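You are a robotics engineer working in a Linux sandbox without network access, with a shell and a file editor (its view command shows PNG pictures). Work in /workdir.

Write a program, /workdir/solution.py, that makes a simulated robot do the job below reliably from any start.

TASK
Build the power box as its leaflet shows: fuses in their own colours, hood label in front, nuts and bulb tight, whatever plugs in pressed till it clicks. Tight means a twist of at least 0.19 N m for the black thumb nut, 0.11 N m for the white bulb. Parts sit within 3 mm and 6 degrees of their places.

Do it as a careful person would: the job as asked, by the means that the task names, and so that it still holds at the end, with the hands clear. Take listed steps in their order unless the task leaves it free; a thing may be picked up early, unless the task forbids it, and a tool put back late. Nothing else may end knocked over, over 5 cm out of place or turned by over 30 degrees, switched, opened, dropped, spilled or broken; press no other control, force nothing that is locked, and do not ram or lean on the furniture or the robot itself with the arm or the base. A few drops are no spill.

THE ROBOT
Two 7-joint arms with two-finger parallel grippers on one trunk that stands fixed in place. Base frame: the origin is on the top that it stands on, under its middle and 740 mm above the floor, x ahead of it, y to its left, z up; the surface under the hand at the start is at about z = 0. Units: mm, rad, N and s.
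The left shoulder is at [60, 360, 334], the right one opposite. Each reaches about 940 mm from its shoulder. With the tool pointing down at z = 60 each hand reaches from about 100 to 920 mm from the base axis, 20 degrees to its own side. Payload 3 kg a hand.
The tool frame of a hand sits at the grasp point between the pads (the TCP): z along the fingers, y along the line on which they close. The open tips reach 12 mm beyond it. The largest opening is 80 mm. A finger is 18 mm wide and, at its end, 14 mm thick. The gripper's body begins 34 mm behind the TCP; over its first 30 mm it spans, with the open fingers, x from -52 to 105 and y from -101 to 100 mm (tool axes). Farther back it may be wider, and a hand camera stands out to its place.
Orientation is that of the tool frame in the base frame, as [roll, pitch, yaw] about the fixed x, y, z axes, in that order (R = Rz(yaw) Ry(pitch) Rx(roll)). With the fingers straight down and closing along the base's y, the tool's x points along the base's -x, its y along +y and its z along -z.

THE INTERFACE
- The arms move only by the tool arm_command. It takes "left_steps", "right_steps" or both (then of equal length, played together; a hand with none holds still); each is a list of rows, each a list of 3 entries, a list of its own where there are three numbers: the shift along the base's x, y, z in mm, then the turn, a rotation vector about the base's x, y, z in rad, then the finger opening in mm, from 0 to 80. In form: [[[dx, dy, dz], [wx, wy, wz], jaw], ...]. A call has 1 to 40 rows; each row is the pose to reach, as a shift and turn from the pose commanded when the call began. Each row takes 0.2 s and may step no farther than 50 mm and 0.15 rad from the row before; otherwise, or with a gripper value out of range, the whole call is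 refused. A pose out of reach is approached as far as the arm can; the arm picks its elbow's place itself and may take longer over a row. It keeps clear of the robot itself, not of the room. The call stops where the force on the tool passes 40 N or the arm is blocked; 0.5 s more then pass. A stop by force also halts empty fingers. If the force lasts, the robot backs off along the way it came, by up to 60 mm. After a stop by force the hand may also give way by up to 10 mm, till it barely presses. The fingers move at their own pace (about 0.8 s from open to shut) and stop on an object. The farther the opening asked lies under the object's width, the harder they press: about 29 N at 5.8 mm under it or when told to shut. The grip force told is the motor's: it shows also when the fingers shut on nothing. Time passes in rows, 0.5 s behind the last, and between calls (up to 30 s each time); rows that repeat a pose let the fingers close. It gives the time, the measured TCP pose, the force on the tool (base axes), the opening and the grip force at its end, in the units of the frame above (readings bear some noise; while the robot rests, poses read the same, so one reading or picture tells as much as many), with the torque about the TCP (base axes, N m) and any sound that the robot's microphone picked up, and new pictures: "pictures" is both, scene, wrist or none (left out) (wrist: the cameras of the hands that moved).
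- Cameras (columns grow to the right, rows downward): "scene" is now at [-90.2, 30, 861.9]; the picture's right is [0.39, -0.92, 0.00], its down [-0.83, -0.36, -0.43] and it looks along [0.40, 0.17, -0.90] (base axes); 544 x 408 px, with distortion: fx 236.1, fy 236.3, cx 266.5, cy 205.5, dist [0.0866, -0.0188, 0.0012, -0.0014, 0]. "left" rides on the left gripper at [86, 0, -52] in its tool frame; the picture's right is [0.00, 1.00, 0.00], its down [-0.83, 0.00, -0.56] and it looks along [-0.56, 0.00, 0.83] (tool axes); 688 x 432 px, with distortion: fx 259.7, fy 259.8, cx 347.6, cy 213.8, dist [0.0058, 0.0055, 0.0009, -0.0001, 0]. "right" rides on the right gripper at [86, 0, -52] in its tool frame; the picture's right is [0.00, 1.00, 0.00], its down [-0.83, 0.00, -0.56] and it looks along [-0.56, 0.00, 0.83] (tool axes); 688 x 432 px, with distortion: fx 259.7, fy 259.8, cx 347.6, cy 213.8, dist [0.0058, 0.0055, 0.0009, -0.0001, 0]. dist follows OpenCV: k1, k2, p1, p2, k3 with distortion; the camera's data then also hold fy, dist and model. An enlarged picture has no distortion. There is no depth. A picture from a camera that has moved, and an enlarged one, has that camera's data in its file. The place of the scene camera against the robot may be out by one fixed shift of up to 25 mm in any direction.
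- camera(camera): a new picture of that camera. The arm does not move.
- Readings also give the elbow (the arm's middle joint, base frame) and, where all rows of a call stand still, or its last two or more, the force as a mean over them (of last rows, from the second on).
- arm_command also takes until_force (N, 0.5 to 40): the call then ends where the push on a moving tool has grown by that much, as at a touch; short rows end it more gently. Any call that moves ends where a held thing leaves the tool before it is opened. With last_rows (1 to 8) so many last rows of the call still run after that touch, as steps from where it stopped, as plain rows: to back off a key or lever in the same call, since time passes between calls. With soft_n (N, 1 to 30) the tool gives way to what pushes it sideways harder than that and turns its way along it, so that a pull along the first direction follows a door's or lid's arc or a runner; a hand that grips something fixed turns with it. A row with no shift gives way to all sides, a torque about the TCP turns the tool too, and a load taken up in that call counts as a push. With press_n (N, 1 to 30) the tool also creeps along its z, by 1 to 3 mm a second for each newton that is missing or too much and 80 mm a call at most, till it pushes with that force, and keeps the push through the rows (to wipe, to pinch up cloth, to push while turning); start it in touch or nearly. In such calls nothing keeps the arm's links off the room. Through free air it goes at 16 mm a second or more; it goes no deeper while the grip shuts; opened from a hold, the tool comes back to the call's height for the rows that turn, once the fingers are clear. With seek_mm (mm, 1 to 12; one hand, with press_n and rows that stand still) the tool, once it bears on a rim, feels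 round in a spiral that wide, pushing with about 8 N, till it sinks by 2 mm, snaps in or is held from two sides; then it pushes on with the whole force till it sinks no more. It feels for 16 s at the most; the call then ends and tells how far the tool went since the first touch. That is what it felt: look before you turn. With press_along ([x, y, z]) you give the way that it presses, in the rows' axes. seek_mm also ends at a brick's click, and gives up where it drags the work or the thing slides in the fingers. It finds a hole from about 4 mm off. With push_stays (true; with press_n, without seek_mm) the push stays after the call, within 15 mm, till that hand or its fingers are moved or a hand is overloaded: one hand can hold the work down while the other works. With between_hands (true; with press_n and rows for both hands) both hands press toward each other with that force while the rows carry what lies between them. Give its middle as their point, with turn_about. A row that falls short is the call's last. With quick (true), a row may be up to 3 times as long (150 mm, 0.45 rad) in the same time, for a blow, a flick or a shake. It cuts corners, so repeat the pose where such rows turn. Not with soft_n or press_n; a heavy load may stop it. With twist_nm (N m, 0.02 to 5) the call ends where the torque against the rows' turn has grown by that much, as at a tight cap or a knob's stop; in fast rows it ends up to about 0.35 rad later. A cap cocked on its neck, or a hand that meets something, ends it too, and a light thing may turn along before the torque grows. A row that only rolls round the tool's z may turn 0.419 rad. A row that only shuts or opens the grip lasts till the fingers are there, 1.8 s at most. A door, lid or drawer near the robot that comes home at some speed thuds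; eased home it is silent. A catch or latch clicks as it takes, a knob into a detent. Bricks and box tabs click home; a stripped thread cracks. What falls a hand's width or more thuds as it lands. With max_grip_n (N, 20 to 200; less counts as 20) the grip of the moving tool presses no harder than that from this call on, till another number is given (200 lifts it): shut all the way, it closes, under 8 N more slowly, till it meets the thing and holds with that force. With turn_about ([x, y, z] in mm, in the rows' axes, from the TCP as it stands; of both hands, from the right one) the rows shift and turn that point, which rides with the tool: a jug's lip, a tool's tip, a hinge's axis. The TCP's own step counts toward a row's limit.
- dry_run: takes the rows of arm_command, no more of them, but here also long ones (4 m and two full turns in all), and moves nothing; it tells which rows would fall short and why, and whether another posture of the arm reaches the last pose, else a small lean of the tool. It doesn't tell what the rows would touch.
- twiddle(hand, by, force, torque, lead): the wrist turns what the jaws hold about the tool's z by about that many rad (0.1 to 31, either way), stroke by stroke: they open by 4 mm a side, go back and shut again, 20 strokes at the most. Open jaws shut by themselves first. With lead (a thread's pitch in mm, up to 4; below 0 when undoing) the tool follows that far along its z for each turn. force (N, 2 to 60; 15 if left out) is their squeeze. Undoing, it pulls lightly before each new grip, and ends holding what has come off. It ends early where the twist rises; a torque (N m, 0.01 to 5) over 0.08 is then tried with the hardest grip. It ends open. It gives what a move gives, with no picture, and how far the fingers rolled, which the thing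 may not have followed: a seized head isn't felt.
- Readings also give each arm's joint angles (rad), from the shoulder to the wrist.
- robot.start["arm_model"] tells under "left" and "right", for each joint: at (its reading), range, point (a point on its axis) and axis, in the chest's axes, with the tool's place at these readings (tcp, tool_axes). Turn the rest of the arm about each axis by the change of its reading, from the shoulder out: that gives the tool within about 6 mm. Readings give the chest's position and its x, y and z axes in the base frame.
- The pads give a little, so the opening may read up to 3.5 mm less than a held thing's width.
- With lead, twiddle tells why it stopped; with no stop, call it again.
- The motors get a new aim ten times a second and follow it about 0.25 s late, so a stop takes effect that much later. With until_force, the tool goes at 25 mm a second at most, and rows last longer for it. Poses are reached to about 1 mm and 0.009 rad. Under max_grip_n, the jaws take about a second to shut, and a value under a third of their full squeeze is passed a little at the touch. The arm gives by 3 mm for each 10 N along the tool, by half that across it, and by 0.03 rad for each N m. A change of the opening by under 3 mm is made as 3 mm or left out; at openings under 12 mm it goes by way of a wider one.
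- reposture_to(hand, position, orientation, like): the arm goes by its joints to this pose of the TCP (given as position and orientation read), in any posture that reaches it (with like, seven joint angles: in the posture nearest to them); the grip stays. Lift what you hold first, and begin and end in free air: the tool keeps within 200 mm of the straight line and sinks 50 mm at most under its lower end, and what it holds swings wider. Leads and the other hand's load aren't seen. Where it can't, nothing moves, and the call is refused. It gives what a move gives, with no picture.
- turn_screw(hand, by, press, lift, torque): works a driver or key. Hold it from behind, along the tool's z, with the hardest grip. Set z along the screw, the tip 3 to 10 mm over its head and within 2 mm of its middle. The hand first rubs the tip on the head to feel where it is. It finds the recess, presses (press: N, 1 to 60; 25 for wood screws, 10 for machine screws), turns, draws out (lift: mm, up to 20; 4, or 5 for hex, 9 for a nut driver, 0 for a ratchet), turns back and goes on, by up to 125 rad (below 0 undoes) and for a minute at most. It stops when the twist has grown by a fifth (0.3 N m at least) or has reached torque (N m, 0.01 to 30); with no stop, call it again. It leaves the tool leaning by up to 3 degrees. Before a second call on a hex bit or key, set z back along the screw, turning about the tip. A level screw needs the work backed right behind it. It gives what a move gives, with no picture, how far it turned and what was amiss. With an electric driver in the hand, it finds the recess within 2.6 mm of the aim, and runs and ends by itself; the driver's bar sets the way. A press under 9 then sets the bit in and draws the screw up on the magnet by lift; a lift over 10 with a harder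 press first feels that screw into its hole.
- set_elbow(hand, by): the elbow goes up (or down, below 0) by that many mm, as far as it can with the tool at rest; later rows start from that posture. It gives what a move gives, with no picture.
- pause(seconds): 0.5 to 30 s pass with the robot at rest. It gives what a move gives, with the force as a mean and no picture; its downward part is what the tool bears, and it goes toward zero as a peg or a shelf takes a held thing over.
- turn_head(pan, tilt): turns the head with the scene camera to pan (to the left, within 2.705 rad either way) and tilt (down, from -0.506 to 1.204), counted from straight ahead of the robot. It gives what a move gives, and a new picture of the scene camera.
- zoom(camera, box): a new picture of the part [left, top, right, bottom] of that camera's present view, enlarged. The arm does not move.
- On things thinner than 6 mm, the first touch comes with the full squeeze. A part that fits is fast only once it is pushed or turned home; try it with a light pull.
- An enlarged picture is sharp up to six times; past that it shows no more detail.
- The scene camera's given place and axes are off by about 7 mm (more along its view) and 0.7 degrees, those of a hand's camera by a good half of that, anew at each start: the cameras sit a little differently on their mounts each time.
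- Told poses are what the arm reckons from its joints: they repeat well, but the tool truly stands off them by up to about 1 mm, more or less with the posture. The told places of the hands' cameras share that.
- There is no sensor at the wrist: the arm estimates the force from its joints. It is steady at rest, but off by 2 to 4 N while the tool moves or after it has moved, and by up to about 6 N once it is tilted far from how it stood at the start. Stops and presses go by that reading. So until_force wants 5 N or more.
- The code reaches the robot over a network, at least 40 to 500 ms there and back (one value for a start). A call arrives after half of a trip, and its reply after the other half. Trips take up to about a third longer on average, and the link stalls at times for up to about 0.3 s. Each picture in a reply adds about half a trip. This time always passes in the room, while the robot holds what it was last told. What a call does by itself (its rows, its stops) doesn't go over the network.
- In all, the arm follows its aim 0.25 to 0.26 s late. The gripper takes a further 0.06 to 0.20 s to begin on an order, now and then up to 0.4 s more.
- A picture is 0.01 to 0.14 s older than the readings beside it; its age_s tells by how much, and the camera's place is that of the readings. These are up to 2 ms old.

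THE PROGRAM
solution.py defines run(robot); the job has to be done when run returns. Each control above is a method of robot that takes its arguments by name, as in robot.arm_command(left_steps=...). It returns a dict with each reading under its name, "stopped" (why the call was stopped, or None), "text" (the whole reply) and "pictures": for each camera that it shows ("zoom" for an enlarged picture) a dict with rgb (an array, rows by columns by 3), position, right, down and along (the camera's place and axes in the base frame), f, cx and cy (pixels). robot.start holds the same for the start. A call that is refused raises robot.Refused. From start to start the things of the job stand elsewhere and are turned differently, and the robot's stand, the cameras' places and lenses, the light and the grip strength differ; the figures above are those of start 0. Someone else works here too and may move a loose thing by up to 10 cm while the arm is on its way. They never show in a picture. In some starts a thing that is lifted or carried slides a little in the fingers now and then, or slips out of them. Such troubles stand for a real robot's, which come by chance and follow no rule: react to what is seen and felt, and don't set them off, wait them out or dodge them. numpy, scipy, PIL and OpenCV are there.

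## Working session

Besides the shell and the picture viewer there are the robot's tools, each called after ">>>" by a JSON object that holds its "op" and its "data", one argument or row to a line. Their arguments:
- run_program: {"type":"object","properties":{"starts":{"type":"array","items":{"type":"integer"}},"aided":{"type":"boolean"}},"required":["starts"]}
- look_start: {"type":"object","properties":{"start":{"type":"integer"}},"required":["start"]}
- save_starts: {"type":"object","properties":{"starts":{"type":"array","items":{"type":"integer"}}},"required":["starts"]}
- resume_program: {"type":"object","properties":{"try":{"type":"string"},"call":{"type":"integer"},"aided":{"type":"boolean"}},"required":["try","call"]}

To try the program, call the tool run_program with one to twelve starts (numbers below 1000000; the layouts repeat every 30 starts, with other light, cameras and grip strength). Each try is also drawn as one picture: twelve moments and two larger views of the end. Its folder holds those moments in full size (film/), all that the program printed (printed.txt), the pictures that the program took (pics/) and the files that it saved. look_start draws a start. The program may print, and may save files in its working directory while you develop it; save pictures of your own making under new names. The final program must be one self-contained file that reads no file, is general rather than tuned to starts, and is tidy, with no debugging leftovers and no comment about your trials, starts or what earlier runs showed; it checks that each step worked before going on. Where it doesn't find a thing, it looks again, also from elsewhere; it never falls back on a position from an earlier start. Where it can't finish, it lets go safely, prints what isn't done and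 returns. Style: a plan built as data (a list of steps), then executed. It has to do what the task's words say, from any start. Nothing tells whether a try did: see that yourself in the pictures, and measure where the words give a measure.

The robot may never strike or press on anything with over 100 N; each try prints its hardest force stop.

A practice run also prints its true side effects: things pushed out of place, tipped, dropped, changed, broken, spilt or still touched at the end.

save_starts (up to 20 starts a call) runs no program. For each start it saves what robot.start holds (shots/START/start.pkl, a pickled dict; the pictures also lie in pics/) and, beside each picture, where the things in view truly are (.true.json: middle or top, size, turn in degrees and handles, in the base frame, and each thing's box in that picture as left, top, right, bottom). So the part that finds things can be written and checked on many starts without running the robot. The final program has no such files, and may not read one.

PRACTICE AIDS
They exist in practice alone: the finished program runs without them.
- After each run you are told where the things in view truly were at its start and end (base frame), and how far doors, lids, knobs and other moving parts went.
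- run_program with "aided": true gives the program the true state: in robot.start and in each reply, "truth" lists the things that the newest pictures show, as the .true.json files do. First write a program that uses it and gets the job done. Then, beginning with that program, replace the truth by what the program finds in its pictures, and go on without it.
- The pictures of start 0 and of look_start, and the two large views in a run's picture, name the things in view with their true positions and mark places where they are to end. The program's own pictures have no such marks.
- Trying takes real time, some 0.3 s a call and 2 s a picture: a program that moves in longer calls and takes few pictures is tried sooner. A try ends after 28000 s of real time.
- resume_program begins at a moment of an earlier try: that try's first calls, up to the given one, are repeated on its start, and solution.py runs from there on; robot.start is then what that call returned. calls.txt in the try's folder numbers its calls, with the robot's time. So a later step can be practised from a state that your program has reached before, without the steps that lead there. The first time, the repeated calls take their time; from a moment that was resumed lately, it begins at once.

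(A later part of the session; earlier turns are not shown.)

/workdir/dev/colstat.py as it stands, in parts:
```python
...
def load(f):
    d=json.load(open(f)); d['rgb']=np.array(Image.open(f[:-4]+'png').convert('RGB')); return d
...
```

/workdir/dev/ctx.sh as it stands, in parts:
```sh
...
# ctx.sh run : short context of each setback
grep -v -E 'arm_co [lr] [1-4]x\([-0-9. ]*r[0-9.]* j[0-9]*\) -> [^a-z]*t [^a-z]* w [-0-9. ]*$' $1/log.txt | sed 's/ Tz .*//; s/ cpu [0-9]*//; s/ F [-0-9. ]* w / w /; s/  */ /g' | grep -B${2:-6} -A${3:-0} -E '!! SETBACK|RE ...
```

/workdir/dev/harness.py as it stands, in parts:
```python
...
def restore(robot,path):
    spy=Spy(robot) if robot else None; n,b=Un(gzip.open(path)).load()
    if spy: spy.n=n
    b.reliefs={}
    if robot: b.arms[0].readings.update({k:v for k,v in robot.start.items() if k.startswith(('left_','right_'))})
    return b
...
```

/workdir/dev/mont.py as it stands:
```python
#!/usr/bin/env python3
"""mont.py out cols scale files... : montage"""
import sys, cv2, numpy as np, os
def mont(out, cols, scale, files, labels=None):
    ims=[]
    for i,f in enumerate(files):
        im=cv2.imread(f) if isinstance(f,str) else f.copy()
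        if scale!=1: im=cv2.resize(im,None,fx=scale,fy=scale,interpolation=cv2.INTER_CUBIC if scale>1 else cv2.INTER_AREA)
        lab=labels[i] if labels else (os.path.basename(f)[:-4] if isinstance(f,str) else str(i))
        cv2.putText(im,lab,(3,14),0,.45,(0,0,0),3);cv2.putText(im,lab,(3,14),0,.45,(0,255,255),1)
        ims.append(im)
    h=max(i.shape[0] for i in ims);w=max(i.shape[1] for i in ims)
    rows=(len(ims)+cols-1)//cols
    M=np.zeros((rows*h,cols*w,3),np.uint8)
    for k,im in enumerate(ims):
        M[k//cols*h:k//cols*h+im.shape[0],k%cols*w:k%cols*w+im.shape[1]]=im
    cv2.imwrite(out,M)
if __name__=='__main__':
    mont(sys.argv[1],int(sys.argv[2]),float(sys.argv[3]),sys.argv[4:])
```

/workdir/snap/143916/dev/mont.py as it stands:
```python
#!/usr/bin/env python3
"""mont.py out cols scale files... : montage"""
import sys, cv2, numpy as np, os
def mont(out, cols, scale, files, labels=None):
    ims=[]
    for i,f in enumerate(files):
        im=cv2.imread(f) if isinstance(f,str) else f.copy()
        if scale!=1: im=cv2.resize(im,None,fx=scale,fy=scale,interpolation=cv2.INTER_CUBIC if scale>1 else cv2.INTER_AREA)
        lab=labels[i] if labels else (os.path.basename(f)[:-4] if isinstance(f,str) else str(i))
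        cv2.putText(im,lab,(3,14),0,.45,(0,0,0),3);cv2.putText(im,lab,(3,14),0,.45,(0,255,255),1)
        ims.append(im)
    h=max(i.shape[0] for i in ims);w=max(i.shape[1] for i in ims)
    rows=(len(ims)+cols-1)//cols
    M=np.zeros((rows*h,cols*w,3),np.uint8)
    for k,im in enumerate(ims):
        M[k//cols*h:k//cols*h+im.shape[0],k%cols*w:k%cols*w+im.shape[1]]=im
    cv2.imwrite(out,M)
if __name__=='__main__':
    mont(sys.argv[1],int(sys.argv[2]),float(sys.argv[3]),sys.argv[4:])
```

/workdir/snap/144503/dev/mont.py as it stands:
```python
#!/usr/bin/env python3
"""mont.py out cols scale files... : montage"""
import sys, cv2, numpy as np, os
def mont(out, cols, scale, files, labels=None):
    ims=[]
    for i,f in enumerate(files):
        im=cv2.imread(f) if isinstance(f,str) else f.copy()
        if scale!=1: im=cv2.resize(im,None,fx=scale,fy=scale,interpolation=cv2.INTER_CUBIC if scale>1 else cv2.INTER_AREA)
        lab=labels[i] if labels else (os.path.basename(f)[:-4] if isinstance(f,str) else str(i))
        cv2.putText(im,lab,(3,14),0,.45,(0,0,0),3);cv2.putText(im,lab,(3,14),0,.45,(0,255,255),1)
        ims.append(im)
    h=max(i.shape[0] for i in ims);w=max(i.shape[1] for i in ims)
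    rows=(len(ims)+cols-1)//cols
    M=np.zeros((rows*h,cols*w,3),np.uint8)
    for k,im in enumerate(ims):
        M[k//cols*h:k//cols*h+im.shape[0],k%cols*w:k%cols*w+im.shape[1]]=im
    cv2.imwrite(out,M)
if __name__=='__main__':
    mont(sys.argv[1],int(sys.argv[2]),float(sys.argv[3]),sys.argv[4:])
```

```bash
cd /workdir; grep -n -E '^(--|!!|====)' runs/040_start124/log.txt | cut -c1-165 | awk '/take relay|free relay/{p=1} p' | head -32; python - <<'E'
import pickle,collections,re
D=pickle.load(open('/workdir/runs/018_start6/dry.pkl','rb'))
seen=set()
for d in D:
    k=re.sub(r'[-\d.]+','#',d['text']); k=re.sub(r'(#, )+','',k)
    if k not in seen and len(seen)<7: seen.add(k); print(d['text'][:420],'\n')
E
```

```text
387:-- free relay [524.9  29.9  13.9] [-17.7  89.7   7.6] cpu 64
388:-- touch relay [524.9  29.9  13.9] [-17.7  89.7   7.6] cpu 64
407:-- take relay [526.6 -22.8  12. ] [-8.8 89.8 16.7] right cost 0.6 jaw 34 [556.  -36.9  17.8] [154.5 -44.8 179.9] cpu 67
424:-- deliver  relay [526.  -23.   62.6] [-19.6  87.6   6.1] cpu 68
426:!! SETBACK the relay slipped out of the fingers
428:-- find_again  relay [526.2 -23.3  13.5] [-18.1  87.4   7.7] cpu 68
429:-- relocate relay [526.2 -23.3  13.5] [-18.1  87.4   7.7] cpu 68
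433:-- take relay [558.5 -17.7  13.8] [128.3  -0.1  90.1] right cost 0.3 jaw 34 [579.7  -1.   13.8] [-141.7   -0.1  179.9] cpu 78
450:-- set_down right cost 0.0 jaw 33 [339.4   6.9  13.3] [ -89.6   -0.5 -179.9] cpu 79
461:-- find_again  relay [340.4 -19.1  14. ] [180.   0.  90.] cpu 79
462:-- relocate relay [340.4 -19.1  14. ] [180.   0.  90.] cpu 79
466:-- take relay [334.6   3.7   4.7] [-179.7   -4.7   -0.3] right cost 0.0 jaw 34 [337.2   3.6  36.6] [   0.3    4.7 -179.7] cpu 81
479:!! SETBACK the fingers met something at the relay
481:-- take relay [334.8   4.4   5.1] [-179.8   -1.3   -0.2] right cost 0.0 jaw 34 [335.5   4.3  37.1] [-179.8   -1.3  179.8] cpu 82
494:!! SETBACK the fingers met something at the relay
496:-- take relay [340.4   4.4   5.3] [179.   -0.6   0.2] left cost 0.0 jaw 34 [340.8   4.5  37.3] [ 179.    -0.6 -179.8] cpu 84
518:!! SETBACK the fingers met something at the relay
520:-- take relay [340.5   3.6   6.2] [178.   -1.9   0.2] left cost 0.0 jaw 34 [341.5   3.6  38.2] [ -2.    1.9 179.8] cpu 85
527:!! SETBACK the relay isn't where it was
529:-- find_again  relay [340.5   3.6   6.2] [178.   -1.9   0.2] cpu 86
530:-- relocate relay [340.5   3.6   6.2] [178.   -1.9   0.2] cpu 86
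534:-- take relay [339.2   6.7   0.1] [177.   0.   0.] left cost 0.0 jaw 34 [339.2   6.7  32.1] [ -3.  -0. 180.] cpu 88
540:!! SETBACK the relay isn't where it was
542:-- find_again  relay [339.2   6.7   0.1] [177.   0.   0.] cpu 89
543:-- relocate relay [339.2   6.7   0.1] [177.   0.   0.] cpu 89
559:-- free relay [ 263.  -162.    13.6] [108.7  -0.   90.1] cpu 107
560:-- touch relay [ 263.  -162.    13.6] [108.7  -0.   90.1] cpu 107
561:!! SETBACK the relay is out of reach
563:-- find_again  relay [ 263.  -162.    13.6] [108.7  -0.   90.1] cpu 107
564:-- relocate relay [ 263.  -162.    13.6] [108.7  -0.   90.1] cpu 107
575:-- free relay [480.3  37.3  44.9] [-126.6    2.2  170.4] cpu 120
576:-- touch relay [480.3  37.3  44.9] [-126.6    2.2  170.4] cpu 120
every row is in reach 

left hand would fall short: row 10, 11, 12, 13, 14, 15, 16 (row 10: the arm would meet the robot's body; short by 13.0 mm and 0.0 rad; no clear posture reaches the last pose from here; it does with the tool turned by [-0.244, 0.07, 0.017] rad about the base axes) 

left hand would fall short: row 8, 9, 10, 11, 12, 13, 14, 15, 16 (row 8: the arm would meet the other arm; short by 9.0 mm and 0.017 rad; no clear posture reaches the last pose from here; it does with the tool turned by [-0.105, 0.244, -0.017] rad about the base axes) 

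left hand would fall short: row 7, 8, 9, 10, 11, 12, 13, 14, 15, 16 (row 7: the arm would meet the other arm; short by 21.0 mm and 0.052 rad; no clear posture reaches the last pose from here) 

left hand would fall short: row 8, 9, 10, 11, 12, 13, 14, 15, 16 (row 8: the arm would meet the robot's body; short by 18.0 mm and 0.035 rad; another posture of the arm reaches the last pose) 

left hand would fall short: row 8, 9, 10, 11, 12, 13, 14, 15, 16 (row 8: the arm would meet the robot's body; short by 4.0 mm and 0.017 rad; no clear posture reaches the last pose from here) 

left hand would fall short: row 6, 7, 8, 9, 10, 11, 12, 13, 14, 15, 16 (row 6: joint 7 at its end (1 is at the shoulder); short by 27.0 mm and 0.105 rad; no clear posture reaches the last pose from here; it does with the tool turned by [-0.227, 0.471, -0.017] rad about the base axes) 
```

```bash
cd /workdir; sed -n '407,479p' runs/040_start124/log.txt | sed 's/ Tz [-0-9.]*//; s/  */ /g; s/ cpu.*//' | cut -c1-170 | grep -v -E 'repost' | sed -n '8,20p;36,70p'; rm -f dev/v/a.png; cd runs/040_start124; ls s03[4-9]*.jpg | tr '\n' ' '
```

```text
331 arm_co r 1x(-0.3 0.1 -27.2 r0.5 j34) -> t 449.7 555.2 -37.0 40.8 F -0.6 0.2 -1.6 w 34.0 0.0
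 fit reach_for relay 0.64 n1049 [ 0.1 0.1 -0. -0. -0. -0.2] 
333 arm_co r 3x(-0.0 0.1 -21.9 r0.6 j34) until_force=8 -> t 451.7 554.8 -36.3 18.3 F -0.8 -0.5 -2.0 w 34.0 0.2
334 arm_co r 1x(0.4 -0.6 0.6 r0.2 j34) -> t 452.6 555.8 -36.8 19.5 F -2.0 0.2 -1.5 w 34.0 0.1
335 arm_co r 1x(-0.6 -0.1 -0.6 r0.3 j34) -> t 453.5 555.2 -37.2 18.9 F -1.5 0.0 -1.8 w 34.0 0.0
336 arm_co r 1x(0.0 0.0 0.0 r0.0 j0) -> t 454.6 555.0 -37.2 18.7 F -1.6 -0.2 -2.0 w 27.4 37.9
337 arm_co r 2x(0.0 0.0 50.0 r0.0 j0) -> t 455.6 554.4 -37.3 68.5 F -1.0 -0.1 -1.9 w 27.4 37.8
 fit check_hold relay 0.80 0.80 0.80 n525 [ 1. 0.2 0.3 -1.1 -2.6 -0.2] 
== state 0338 call 338
-- deliver relay [526. -23. 62.6] [-19.6 87.6 6.1]
339 arm_co r 4x(0.0 0.0 135.0 r0.0 j0) -> t 457.8 554.6 -37.6 202.1 F -0.8 -0.6 -1.4 w 0.0 29.6 heard: thud stopped in row 4 (right hand): the held thing left the tool; t
!! SETBACK the relay slipped out of the fingers
== state 0339 call 339
355 arm_co r 3x(-0.4 -0.4 -22.3 r0.4 j34) until_force=8 -> t 481.8 580.1 -1.7 13.0 F 0.8 0.0 0.8 w 34.0 0.1
356 arm_co r 1x(0.3 0.0 -0.4 r0.1 j34) -> t 482.7 580.2 -1.8 12.8 F 0.9 0.0 1.0 w 34.0 0.1
357 arm_co r 1x(0.0 0.0 0.0 r0.0 j0) -> t 483.9 580.2 -1.8 12.3 F -0.1 -0.7 0.0 w 27.4 38.4
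358 arm_co r 2x(0.0 0.0 50.0 r0.0 j0) -> t 485.0 580.1 -2.3 62.3 F 0.5 -0.2 -0.5 w 27.4 38.3
 fit check_hold relay 0.70 0.70 0.67 n590 [ 0.8 -0.1 0.3 0.4 -0.4 -0.5] 
-- set_down right cost 0.0 jaw 33 [339.4 6.9 13.3] [ -89.6 -0.5 -179.9]
361 arm_co r 1x(-0.1 0.6 -0.0 r0.2 j0) -> t 488.3 339.7 7.7 63.1 F 0.8 0.2 -0.1 w 27.4 37.9
 fit check_hold relay 0.65 0.71 0.71 n590 [-0. -0.2 -0.4 0.2 0.2 0.2] 
363 arm_co r 18x(-0.2 -0.5 -52.4 r0.5 j0) until_force=6 -> t 491.5 339.7 7.2 39.5 F 1.0 1.2 -0.9 w 27.4 38.1 touch
364 arm_co r 10x(-0.2 -0.0 -28.8 r0.1 j0) until_force=6 -> t 493.1 339.8 7.3 32.7 F 0.0 0.5 0.7 w 27.4 38.3 touch
365 arm_co r 8x(-0.3 -0.1 -22.0 r0.1 j0) until_force=6 -> t 494.2 339.8 7.3 32.7 F 0.1 0.5 1.7 w 27.4 37.6 touch
366 arm_co r 1x(0.0 0.0 0.0 r0.0 j34) -> t 495.8 339.9 7.3 32.6 F 0.0 0.2 0.7 w 33.7 0.1
367 arm_co r 1x(0.0 0.0 40.0 r0.0 j34) -> t 496.7 339.1 7.0 72.3 F 0.2 0.4 -1.1 w 33.7 0.0
 fit set_down relay 0.38 n519 [0. 0. 0. 0. 0. 0.] FAILED
== state 0368 call 368
-- find_again relay [340.4 -19.1 14. ] [180. 0. 90.]
-- relocate relay [340.4 -19.1 14. ] [180. 0. 90.]
370 arm_co r 1x(0.5 0.0 -0.1 r0.2 j34) -> t 500.7 369.1 32.8 197.1 F -0.2 -1.6 -0.6 w 33.7 0.2
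 search relay 0.92 s0.83 bonus -0.08 [334.6 3.7 4.7] [-179.7 -4.7 -0.3] 
-- take relay [334.6 3.7 4.7] [-179.7 -4.7 -0.3] right cost 0.0 jaw 34 [337.2 3.6 36.6] [ 0.3 4.7 -179.7]
376 arm_co r 1x(0.2 -0.5 0.1 r0.3 j34) -> t 508.3 337.6 3.0 86.6 F 0.9 0.3 0.1 w 33.7 0.1
 examine right 13
 fit examine rack 0.00 n0 [0. 0. 0. 0. 0. 0.] FAILED
 search relay 0.77 s0.54 bonus 0.09999999999999999 [333.2 4.5 5.1] [-179.8 -2.8 -0.3] [-1.5 0.8 0.4 0. -1.9 -0.1]
378 arm_co r 1x(-2.9 1.4 0.0 r1.9 j34) -> t 510.4 334.7 4.6 86.8 F 0.7 -0.9 0.6 w 33.7 0.1
379 arm_co r 1x(0.0 -0.2 -27.8 r0.3 j34) -> t 511.3 335.1 3.8 59.5 F 0.8 -1.1 -0.2 w 33.7 0.1
 fit reach_for relay 0.51 n693 [ 1.1 -0.1 0. -0.1 -1.4 -0. ] 
381 arm_co r 1x(0.4 0.5 -0.4 r1.6 j34) -> t 512.7 334.7 5.3 59.3 F -0.2 -0.1 -1.3 w 33.7 0.1
382 arm_co r 1x(0.8 -1.0 -0.2 r0.3 j34) -> t 513.6 335.8 3.7 58.5 F 0.0 -1.4 -1.3 w 33.7 0.2
383 arm_co r 3x(-0.3 0.6 -21.4 r0.2 j34) until_force=8 -> t 514.8 336.1 4.4 55.0 F -0.2 0.4 2.0 w 33.7 0.3 touch
384 arm_co r 2x(-0.6 -0.1 -17.9 r0.3 j34) until_force=8 -> t 516.0 336.1 4.3 54.9 F -0.2 0.4 1.6 w 33.7 0.3 touch
!! SETBACK the fingers met something at the relay
s0345_search_relay.jpg s0349_search_relay.jpg s0352_reach_for_relay.jpg s0359_check_hold_relay.jpg s0362_check_hold_relay.jpg s0368_set_down_relay.jpg s0374_search_relay.jpg s0377_search_relay.jpg s0380_reach_for_relay.jpg s0388_search_relay.jpg s0391_reach_for_relay.jpg 
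```

```bash
cd /workdir; rm -f dev/v/a.png; R=runs/040_start124; python dev/mont.py dev/v/a.png 3 0.5 $R/s0345_search_relay.jpg $R/s0359_check_hold_relay.jpg $R/s0362_check_hold_relay.jpg $R/s0368_set_down_relay.jpg $R/s0374_search_relay.jpg $R/s0380_reach_for_relay.jpg; cd dev; cat > t.py <<'E'
from harness import *
b=restore(None,'/workdir/runs/040_start124/state_0339.pkl')
for t in b.things:
    if not t.carrier: print(t.kind.name,t.frame,t.lost)
E
python t.py; ls ../shots | head -40 | tr '\n' ' '
```

```text
hood [280.9 589.   -0.9] [-100.5   -0.1    0.3] False
chassis [304.6 249.7  -0.1] [-89.9  -0.1   0. ] False
leaflet [533.7 295.9   0.5] [ 0.1 -0.1  0.2] False
contact plate [454.7 418.7   0.1] [104.3  -0.1   0. ] False
rack [456.2 -15.4  -0.3] [-90.8  -0.2   0.3] False
bulb [ 271.7 -175.1    0.2] [-73.8  -0.7  -0. ] False
bulb stand [ 281.8 -125.8   -0.4] [-105.1   -0.1    0. ] False
relay [526.2 -23.3  13.5] [-18.1  87.4   7.7] True
charger board [455.4 -75.2   5. ] [-90.7  -2.5   0.1] False
plug [ 381.5 -108.1   -0.1] [-111.    -1.1    0.8] False
thumb nut [421.6 169.9   0. ] [-84.3  -0.1   0.1] False
thumb nut [458.1 273.4   0. ] [-152.4    0.     0.2] False
0 1 10 11 12 13 14 15 16 17 18 19 2 20 21 22 23 24 25 26 27 28 29 3 4 5 6 7 8 9 
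```

View /workdir/dev/v/a.png

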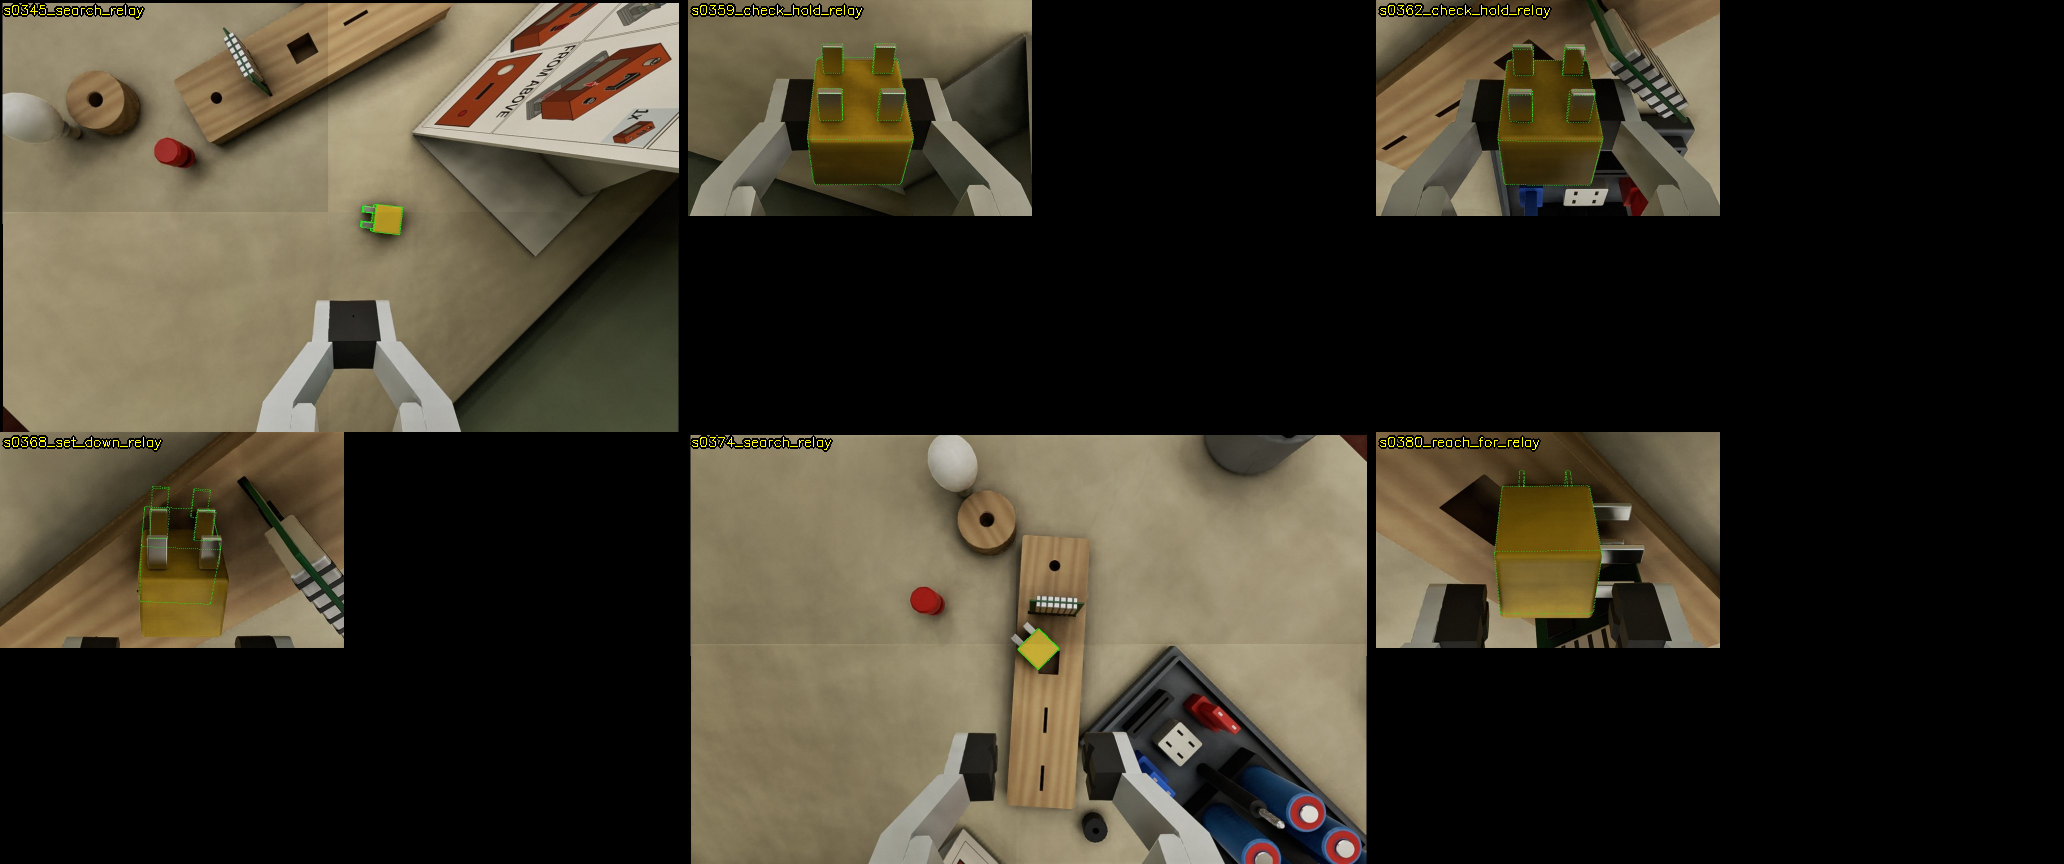

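```bash
cd /workdir; grep -n -E 'rack|SETBACK|relocate|search (red|blue) fuse' runs/040_start124/log.txt | cut -c1-150 | head -22; for s in 120 122 125 127 138 141 143 121 123; do echo == $s; grep -E "examine .*FAILED|isn't where" runs/040_start$s/log.txt | cut -c1-60 | sort | uniq -c | sort -rn | head -4; done
```

```text
15:   search rack 0.76 s0.74 bonus 0.08 [455.8 -15.8   0. ] [-90.7  -0.1   0.3] 
27:   search red fuse 0.71 s0.68 bonus 0.08 [458.   93.5   8. ] [-90.8  -1.3   1.9] 
28:   search blue fuse 0.59 s0.80 bonus 0.08 [456.4 -35.9   8. ] [-17.8  -0.   -0.5] 
204:!! SETBACK the cell slipped out of the fingers
207:-- relocate cell [223.9  56.9   0. ] [-102.1   -0.1    0. ] cpu 42
270:   fit examine rack 0.00 n0 [0. 0. 0. 0. 0. 0.] FAILED
316:   fit examine rack 0.62 n114 [ 0.2  0.2 -0.3 -0.1 -0.   0. ] 
317:   search red fuse 0.78 s0.76 bonus 0.08 [457.8  92.8   7.8] [89.8  1.7 -0.8] [-0.3 -0.7 -0.2 -0.4  1.   0.5]
354:   fit examine rack 0.68 n91 [ 0.3  0.3 -0.   0.  -0.  -0. ] 
356:   search blue fuse 0.61 s0.82 bonus 0.1 [457.4 -35.2   8. ] [-18.1  -0.5   0.7] [ 1.   0.7  0.   1.1 -0.9 -0.3]
393:   fit examine rack 0.00 n66 [0. 0. 0. 0. 0. 0.] FAILED
404:   fit examine rack 0.00 n66 [0. 0. 0. 0. 0. 0.] FAILED
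412:   fit examine rack 0.00 n138 [0. 0. 0. 0. 0. 0.] FAILED
426:!! SETBACK the relay slipped out of the fingers
429:-- relocate relay [526.2 -23.3  13.5] [-18.1  87.4   7.7] cpu 68
438:   fit examine rack 0.00 n54 [0. 0. 0. 0. 0. 0.] FAILED
462:-- relocate relay [340.4 -19.1  14. ] [180.   0.  90.] cpu 79
470:   fit examine rack 0.00 n0 [0. 0. 0. 0. 0. 0.] FAILED
479:!! SETBACK the fingers met something at the relay
486:   fit examine rack 0.04 n267 [0. 0. 0. 0. 0. 0.] FAILED
494:!! SETBACK the fingers met something at the relay
510:   fit examine rack 0.03 n370 [0. 0. 0. 0. 0. 0.] FAILED
== 120
      2    fit examine chassis 0.00 n0 [0. 0. 0. 0. 0. 0.] FAILED
      1 !! SETBACK the contact plate isn't where it was
      1    fit examine rack 0.36 n104 [0. 0. 0. 0. 0. 0.] FAILED
      1    fit examine rack 0.29 n42 [0. 0. 0. 0. 0. 0.] FAILED
== 122
      3    fit examine chassis 0.00 n0 [0. 0. 0. 0. 0. 0.] FAILED
      2    fit examine rack 0.00 n0 [0. 0. 0. 0. 0. 0.] FAILED
      1    fit examine thumb nut 0.00 n0 [0. 0. 0. 0. 0. 0.] FAILED
      1    fit examine rack 0.38 n296 [0. 0. 0. 0. 0. 0.] FAILED
== 125
      3    fit examine chassis 0.00 n0 [0. 0. 0. 0. 0. 0.] FAILED
      1    fit examine hood 0.00 n0 [0. 0. 0. 0. 0. 0.] FAILED
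== 127
      2    fit examine rack 0.00 n0 [0. 0. 0. 0. 0. 0.] FAILED
== 138
      1    fit examine rack 0.00 n0 [0. 0. 0. 0. 0. 0.] FAILED
      1    fit examine chassis 0.35 n147 [0. 0. 0. 0. 0. 0.] FAILED
      1    fit examine chassis 0.00 n0 [0. 0. 0. 0. 0. 0.] FAILED
== 141
== 143
== 121
     26    fit examine rack 0.00 n0 [0. 0. 0. 0. 0. 0.] FAILED
      2    fit examine hood 0.00 n0 [0. 0. 0. 0. 0. 0.] FAILED
      1    fit examine chassis 0.00 n0 [0. 0. 0. 0. 0. 0.] FAILED
      1    fit examine cell 0.00 n0 [0. 0. 0. 0. 0. 0.] FAILED
== 123
      1    fit examine rack 0.00 n0 [0. 0. 0. 0. 0. 0.] FAILED
      1    fit examine chassis 0.35 n140 [0. 0. 0. 0. 0. 0.] FAILED
      1    fit examine cell 0.00 n0 [0. 0. 0. 0. 0. 0.] FAILED
      1    fit examine bulb 0.00 n0 [0. 0. 0. 0. 0. 0.] FAILED
```

```bash
cd /workdir; for s in 125 127 138; do echo == $s;  grep -n -E '^(--|!!|====)' runs/040_start$s/log.txt | cut -c1-175 | grep -m1 -B3 -A6 'no clear way'; done; grep -B7 -m2 'slipped out' runs/040_start122/log.txt runs/040_start138/log.txt -h | sed 's/ Tz [-0-9.]*//; s/  */ /g; s/ cpu.*//' | cut -c1-150
```

```text
== 125
158:==== done cell 3 into its well
160:-- take cell [ 273.3 -422.    -0.5] [165.2   0.1   0.2] right cost 2.7 jaw 38 [ 273.3 -421.8   60.5] [ 90.2   0.2 180. ] cpu 48
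186:-- deliver  cell [ 271.6 -421.8   50.6] [165.   -0.    0.1] cpu 49
187:!! SETBACK there is no clear way
189:-- deliver  cell [ 271.6 -421.8   50.6] [165.   -0.    0.1] cpu 51
190:!! SETBACK there is no clear way
192:-- deliver  cell [ 271.6 -421.8   50.6] [165.   -0.    0.1] cpu 52
193:!! SETBACK there is no clear way
195:-- deliver  cell [ 271.6 -421.8   50.6] [165.   -0.    0.1] cpu 54
196:!! SETBACK there is no clear way
== 127
224:==== done cell 5 into its well
226:-- take cell [ 160.2 -499.4   -0.1] [-51.6  -0.2  -0.2] right cost 1.7 jaw 38 [ 162.7 -499.4   59. ] [ 173.1  -37.5 -179.6] cpu 54
243:-- deliver  cell [ 161.3 -500.5   49.8] [-52.   -0.7  -0.5] cpu 55
244:!! SETBACK there is no clear way
246:-- deliver  cell [ 161.3 -500.5   49.8] [-52.   -0.7  -0.5] cpu 56
247:!! SETBACK there is no clear way
249:-- deliver  cell [ 161.3 -500.5   49.8] [-52.   -0.7  -0.5] cpu 57
250:!! SETBACK there is no clear way
252:-- deliver  cell [ 161.3 -500.5   49.8] [-52.   -0.7  -0.5] cpu 58
253:!! SETBACK there is no clear way
== 138
441:-- deliver  blue fuse [426.5 -55.   58.1] [-90.   -0.1   1.6] cpu 78
460:==== done blue fuse into the blue holder
462:-- take relay [  29.9 -228.4   -0.2] [135.    0.3  -0. ] right cost 4.7 jaw 34 [  25.3 -223.8   31.7] [ -45.   -52.8 -179.9] cpu 83
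463:!! SETBACK there is no clear way
465:-- take relay [  29.9 -228.4   -0.2] [135.    0.3  -0. ] right cost 10.7 jaw 34 [  25.3 -223.8   31.7] [ -45.   -52.8 -179.9] cpu 88
466:!! SETBACK there is no clear way
468:-- take relay [  29.9 -228.4   -0.2] [135.    0.3  -0. ] left cost 11.2 jaw 34 [  34.3 -223.8   31.7] [-135.3  -52.4 -179.5] cpu 94
483:!! SETBACK the arm didn't get where it was sent
485:-- take relay [  29.9 -228.4   -0.2] [135.    0.3  -0. ] right cost 11.7 jaw 34 [  34.7 -223.4   30.8] [-135.5  -59.9 -179.4] cpu 102
503:!! SETBACK the arm didn't get where it was sent
 fit reach_for cell 0.67 n959 [-0.2 -0.1 0.3 -0.1 0.1 -0.2] 
71 arm_co r 1x(0.0 -0.6 0.5 r0.4 j38) -> t 91.7 148.6 167.7 82.5 F 1.5 0.6 0.4 w 37.5 0.1
72 arm_co r 3x(0.1 -0.4 -22.0 r0.4 j38) until_force=8 -> t 93.2 148.9 166.6 59.9 F 0.4 1.2 1.9 w 37.5 0.0
73 arm_co r 1x(-0.2 0.7 0.6 r0.3 j38) -> t 94.2 148.8 166.6 61.1 F 0.4 0.6 0.6 w 37.5 0.2
74 arm_co r 1x(-0.1 0.7 -0.6 r0.3 j38) -> t 95.1 148.4 167.8 60.8 F 1.4 -0.5 0.0 w 37.5 0.1
75 arm_co r 1x(0.0 0.0 0.0 r0.0 j0) -> t 96.2 148.5 167.8 60.7 F 1.3 -0.3 -0.3 w 31.2 32.9
76 arm_co r 2x(0.0 0.0 50.0 r0.0 j0) -> t 97.5 148.5 167.9 110.2 F 1.3 1.1 -0.9 w 0.0 25.2 stopped in row 2 (right hand): the held thing left the tool
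!! SETBACK the cell slipped out of the fingers
--
116 arm_co r 1x(1.1 -1.0 0.0 r0.3 j38) -> t 143.3 235.8 77.5 110.2 F 0.7 2.9 1.1 w 37.2 0.0
117 arm_co r 1x(1.0 0.2 -28.0 r0.3 j38) -> t 144.2 237.9 78.1 82.5 F 1.1 0.3 0.4 w 37.2 0.1
 fit reach_for cell 0.71 n958 [ 0. -0.1 0.3 -0. 0.1 0.6] 
119 arm_co r 1x(-1.0 -0.5 -0.1 r0.7 j38) -> t 145.5 236.8 77.5 82.5 F 1.7 1.9 0.7 w 37.2 0.0
120 arm_co r 3x(0.1 0.1 -22.1 r0.2 j38) until_force=8 -> t 147.1 236.6 77.5 60.5 F -0.3 0.6 2.5 w 37.2 0.0
121 arm_co r 1x(0.0 0.0 0.0 r0.0 j0) -> t 148.2 236.8 77.2 60.6 F -0.8 0.0 1.9 w 31.1 33.0
122 arm_co r 2x(0.0 0.0 50.0 r0.0 j0) -> t 149.4 236.8 76.9 110.0 F 1.9 1.1 0.2 w 0.0 24.4 stopped in row 2 (right hand): the held thing left the tool
!! SETBACK the cell slipped out of the fingers
--
77 arm_co r 1x(0.3 -0.1 -0.7 r0.3 j38) -> t 121.9 143.6 18.9 59.4 F -0.1 0.2 -0.1 w 38.5 0.0
78 arm_co r 1x(0.0 0.0 0.0 r0.0 j0) -> t 123.3 143.7 18.9 59.3 F -0.6 0.2 0.1 w 31.4 37.1
79 arm_co r 2x(0.0 0.0 50.0 r0.0 j0) -> t 124.7 143.6 17.9 109.3 F -0.7 -1.3 -1.4 w 31.4 36.9
 fit check_hold cell 0.78 0.77 0.77 n429 [-0. 0.9 0.7 0.2 -0.1 -0.1] 
== state 0080 call 80
-- deliver cell [143.5 19.1 49.9] [-145.8 0.1 -0.1]
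81 repost r -> t 127.3 178.8 84.3 136.4 F -1.6 0.1 0.2 w 0.0 25.8 stopped (right hand): the held thing left the tool; the commanded pose is now the me
!! SETBACK the cell slipped out of the fingers
--
125 arm_co r 1x(0.9 0.0 0.3 r0.1 j38) -> t 186.8 448.2 100.8 60.4 F 1.0 -0.3 0.3 w 37.4 0.1
126 arm_co r 1x(0.0 0.0 0.0 r0.0 j0) -> t 188.2 448.2 100.9 60.5 F 0.9 -0.3 0.5 w 31.1 36.3
127 arm_co r 2x(0.0 0.0 50.0 r0.0 j0) -> t 189.5 448.1 100.4 109.6 F 0.2 -0.4 -2.0 w 31.1 37.1
 fit check_hold cell 0.74 0.74 0.74 n455 [ 0.4 0. 1.2 -0.1 0.3 0.1] 
== state 0128 call 128
-- deliver cell [448.6 100.2 49.9] [-176.6 0. 0.2]
129 repost r -> t 193.5 404.3 131.0 128.0 F 0.3 -0.1 -0.4 w 0.0 27.0 stopped (right hand): the held thing left the tool; the commanded pose is now the
!! SETBACK the cell slipped out of the fingers
```

```bash
cd /workdir/dev; grep -n -E '^== state' ../runs/040_start125/log.txt | sed -n '7,10p'; grep -n -E '^== state' ../runs/040_start127/log.txt | sed -n '11,14p'; sed -n '461p' ../runs/040_start138/log.txt; sed -n '468,503p' ../runs/040_start138/log.txt | grep -E 'would|REFU|--|!!' | sed 's/ Tz [-0-9.]*//; s/  */ /g; s/ F [-0-9. ]* w / w /' | cut -c1-230;  grep -n -E '^(--|!!|====)' ../runs/040_start138/log.txt | cut -c1-150 | awk '/take relay/{p=1} p' | grep -v 'no clear' | sed -n '6,40p' | cut -c1-7,50-150
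```

```text
112:== state 0097 call 97
138:== state 0118 call 118
157:== state 0135 call 135
159:== state 0135 call 135
170:== state 0144 call 144
187:== state 0159 call 159
189:== state 0159 call 159
206:== state 0172 call 172
== state 0363 call 363
-- take relay [ 29.9 -228.4 -0.2] [135. 0.3 -0. ] left cost 11.2 jaw 34 [ 34.3 -223.8 31.7] [-135.3 -52.4 -179.5] cpu 94
376 arm_co l 10x(0.3 -0.4 -379.5 r0.2 j34) -> t 620.0 34.0 -223.5 123.6 w 34.0 0.1 left hand out of reach, approached as far as the arm can: row 9 (row 9: the arm would meet the robot's body; short by 3.0 mm and 0.0 rad)
377 arm_co l 2x(0.3 -0.3 -41.9 r0.3 j34) -> t 621.1 34.2 -223.6 123.9 w 34.0 0.1 left hand out of reach, approached as far as the arm can: row 1 (row 1: the arm would meet the robot's body; short by 21.0 mm and 0.0 rad)
!! SETBACK the arm didn't get where it was sent
-- take relay [ 29.9 -228.4 -0.2] [135. 0.3 -0. ] right cost 11.7 jaw 34 [ 34.7 -223.4 30.8] [-135.5 -59.9 -179.4] cpu 102
388 arm_co r 6x(0.1 -0.2 -204.8 r0.0 j35) -> t 655.2 34.9 -223.6 120.4 w 35.5 0.0 right hand out of reach, approached as far as the arm can: row 5 (row 5: the arm would meet the robot's body; short by 6.0 mm and 0.0 rad)
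392 arm_co r 1x(1.6 0.6 -28.9 r1.5 j35) -> t 662.2 34.7 -223.3 80.4 w 35.5 0.0 right hand out of reach, approached as far as the arm can: row 1 (row 1: the arm would meet the robot's body; short by 28.0 mm and 0.017 rad)
393 arm_co r 1x(1.5 0.6 -27.8 r1.5 j35) -> t 663.4 34.5 -223.4 78.8 w 35.5 0.1 right hand out of reach, approached as far as the arm can: row 1 (row 1: the arm would meet the robot's body; short by 27.0 mm and 0.017 rad)
!! SETBACK the arm didn't get where it was sent
503:!! nt
505:--  0.3  -0.2] left cost 14.6 jaw 34 [  27.3 -223.4   32.2] [ -46.3  -45.3 -179.7] cpu 110
508:!! nt
510:--  0.3  -0.2] left cost 14.6 jaw 34 [  27.3 -223.4   32.2] [ -46.3  -45.3 -179.7] cpu 117
518:--  0.3  -0.2] right cost 16.5 jaw 34 [  26.8 -223.    31.4] [ -46.3  -52.8 -179.7] cpu 127
521:--  0.3  -0.2] left cost 17.4 jaw 34 [  35.8 -223.1   31.5] [-136.4  -52.3 -179.5] cpu 136
529:!! nt
531:--  0.3  -0.2] left cost 20.6 jaw 34 [  27.3 -223.4   32.2] [ -46.3  -45.3 -179.7] cpu 146
534:--  0.3  -0.2] right cost 22.5 jaw 34 [  26.8 -223.    31.4] [ -46.3  -52.8 -179.7] cpu 158
543:--  0.3  -0.2] left cost 23.4 jaw 34 [  35.8 -223.1   31.5] [-136.4  -52.3 -179.5] cpu 171
551:!! nt
553:--  0.3  -0.2] right cost 23.5 jaw 34 [  36.2 -222.7   30.6] [-136.6  -59.8 -179.4] cpu 184
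565:!! nt
567:--  0.3  -0.2] left cost 26.6 jaw 34 [  27.3 -223.4   32.2] [ -46.3  -45.3 -179.7] cpu 193
576:--  0.3  -0.2] right cost 28.5 jaw 34 [  26.8 -223.    31.4] [ -46.3  -52.8 -179.7] cpu 206
579:--  0.3  -0.2] left cost 29.4 jaw 34 [  35.8 -223.1   31.5] [-136.4  -52.3 -179.5] cpu 220
587:!! nt
589:--  0.3  -0.2] right cost 29.5 jaw 34 [  36.2 -222.7   30.6] [-136.6  -59.8 -179.4] cpu 235
601:!! nt
603:--  0.3  -0.2] left cost 32.6 jaw 34 [  27.3 -223.4   32.2] [ -46.3  -45.3 -179.7] cpu 246
612:--  0.3  -0.2] right cost 32.8 jaw 34 [  26.4 -222.5   30.6] [ -46.4  -60.3 -179.6] cpu 262
615:--  0.3  -0.2] left cost 35.4 jaw 34 [  35.8 -223.1   31.5] [-136.4  -52.3 -179.5] cpu 279
623:!! nt
625:--  0.3  -0.2] right cost 35.5 jaw 34 [  36.2 -222.7   30.6] [-136.6  -59.8 -179.4] cpu 295
637:!! nt
639:--  0.3  -0.2] left cost 38.6 jaw 34 [  27.3 -223.4   32.2] [ -46.3  -45.3 -179.7] cpu 307
648:--  0.3  -0.2] right cost 38.8 jaw 34 [  26.4 -222.5   30.6] [ -46.4  -60.3 -179.6] cpu 325
651:--  0.3  -0.2] left cost 40.0 jaw 34 [  36.2 -222.7   30.6] [-136.6  -59.8 -179.4] cpu 342
672:--   30.7] [ 179.6  -59.1 -179.5] cpu 344
684:-- -0.1] right cost 0.1 jaw 34 [266.  -50.2  30.2] [ -90.2    0.1 -179.9] cpu 345
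710:-- 0.4 -0.1] cpu 347
730:===
732:-- [-90.1  -2.6   0.3] right cost 0.1 jaw 16 [ 428.3 -162.2   55.2] [ 178.4  -29.6 -177. ] cpu 349
750:-- .3] [-89.5  -3.2  -0.6] cpu 349
768:===
```

```bash
cd /workdir; ls runs/040_start12{0,2,5,7}/state_00[2-4]*.pkl runs/040_start1{21,23,24,38,41,43}/state_00[2-4]*.pkl | tr '\n' ' '; cat src/10_geometry.py | sed -n '1,135p'
```

```text
runs/040_start120/state_0034.pkl runs/040_start121/state_0034.pkl runs/040_start122/state_0034.pkl runs/040_start122/state_0049.pkl runs/040_start123/state_0034.pkl runs/040_start124/state_0034.pkl runs/040_start125/state_0034.pkl runs/040_start127/state_0034.pkl runs/040_start138/state_0034.pkl runs/040_start141/state_0034.pkl runs/040_start143/state_0034.pkl """Builds the power box: finds its parts with the hand cameras, then works through PLAN step by step."""

import itertools
from contextlib import suppress
from dataclasses import dataclass, field
from functools import cache, cached_property

import cv2
import numpy as np
from scipy import ndimage
from scipy.spatial.transform import Rotation

# ---------------------------------------------------------------------------
# Frames
# ---------------------------------------------------------------------------

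X, Y, Z = np.eye(3)


def unit(v):
    v = np.asarray(v, float)
    return v / np.maximum(np.linalg.norm(v, axis=-1, keepdims=True), 1e-12)


def cross_matrix(v):
    return np.cross(np.eye(3), v)


def turn(vector):
    """Rotation matrix of a rotation vector."""
    return cv2.Rodrigues(np.asarray(vector, float))[0]


def turn_vector(matrix):
    return Rotation.from_matrix(matrix).as_rotvec()


def about(axis, degrees):
    return turn(unit(axis) * np.radians(degrees))


def angle_between(a, b):
    return np.degrees(np.arccos(np.clip(unit(a) @ unit(b), -1, 1)))


class Frame:
    """A place and an orientation; `a @ b` chains frames, `a(points)` maps points."""

    def __init__(self, p=(0, 0, 0), R=np.eye(3)):
        self.p, self.R = np.array(p, float), np.array(R, float)

    def __matmul__(self, other):
        return Frame(self(other.p), self.R @ other.R)

    def __call__(self, points):
        return np.asarray(points, float) @ self.R.T + self.p

    @property
    def inv(self):
        return Frame(-self.R.T @ self.p, self.R.T)

    @property
    def yaw(self):
        return np.degrees(np.arctan2(self.R[1, 0], self.R[0, 0]))

    def shifted(self, by):
        return Frame(self.p + by, self.R)

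    def raised(self, by):
        return self.shifted(by * Z)

    def nudged(self, step):
        """Shifted by step[:3] and turned about its own origin by step[3:], in the outer axes."""
        return Frame(self.p + step[:3], turn(step[3:]) @ self.R)

    def step_to(self, other):
        return np.r_[other.p - self.p, turn_vector(other.R @ self.R.T)]

    def is_near(self, other, mm, degrees):
        step = self.step_to(other)
        return np.linalg.norm(step[:3]) < mm and np.linalg.norm(step[3:]) < np.radians(degrees)


def flat(x, y, z=0.0, yaw=0.0):
    return Frame((x, y, z), about(Z, yaw))


def placed(points, places, axes):
    """The same points in each of many frames."""
    return points @ axes.transpose(0, 2, 1) + places[:, None]


def stacked(frames):
    return np.array([f.p for f in frames]).reshape(-1, 3), np.array([f.R for f in frames]).reshape(-1, 3, 3)


# ---------------------------------------------------------------------------
# Shapes: convex solids whose edges can be matched to pictures
# ---------------------------------------------------------------------------

class Solid:
    """A convex body lofted through rings of points. A `mark` is only the outline of its last ring."""

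    def __init__(self, rings, colour, mark=False, edges=True):
        self.rings, self.colour, self.mark, self.edges = np.array(rings, float), colour, mark, edges

    def at(self, frame):
        return Solid(frame(self.rings), self.colour, self.mark, self.edges)

    def faces(self):
        """Outward normals of the side faces (ring, segment) and of both caps, and all face planes."""
        r, ahead = self.rings, np.roll(self.rings, -1, 1)
        sides = unit(np.cross(ahead[1:] - r[:-1], r[1:] - ahead[:-1]))
        top = unit(np.cross(r[-1], ahead[-1]).sum(0))
        normals = np.vstack([sides.reshape(-1, 3), -top, top])
        points = np.vstack([r[:-1].reshape(-1, 3), r[0, 0], r[-1, 0]])
        return sides, top, np.c_[normals, (normals * points).sum(1)]

    def surface(self, spacing):
        """Points spread evenly over the faces, with their outward normals."""
        r = np.concatenate([np.broadcast_to(self.rings[0].mean(0), self.rings[:1].shape), self.rings,
                            np.broadcast_to(self.rings[-1].mean(0), self.rings[:1].shape)])[-2 * self.mark:]
        ahead = np.roll(r, -1, 1)
        a, b, c = (np.concatenate(pair).reshape(-1, 3) for pair in
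                   ((r[:-1], r[:-1]), (ahead[:-1], ahead[1:]), (ahead[1:], r[1:])))
        normals = np.cross(b - a, c - a)
        area = np.cumsum(np.linalg.norm(normals, axis=1)) / 2
        k = np.arange(round(area[-1] / spacing ** 2)) + 0.5
        face = np.minimum(np.searchsorted(area, k * spacing ** 2), len(area) - 1)
        u, v = np.sqrt(k * 0.7548777 % 1)[:, None], (k * 0.5698403 % 1)[:, None]
        return a[face] * (1 - u) + b[face] * u * (1 - v) + c[face] * u * v, unit(normals[face])


def ring(x, y, z, wide, deep, corner=0.0):
    """A level rectangle with rounded corners, counter-clockwise."""
```

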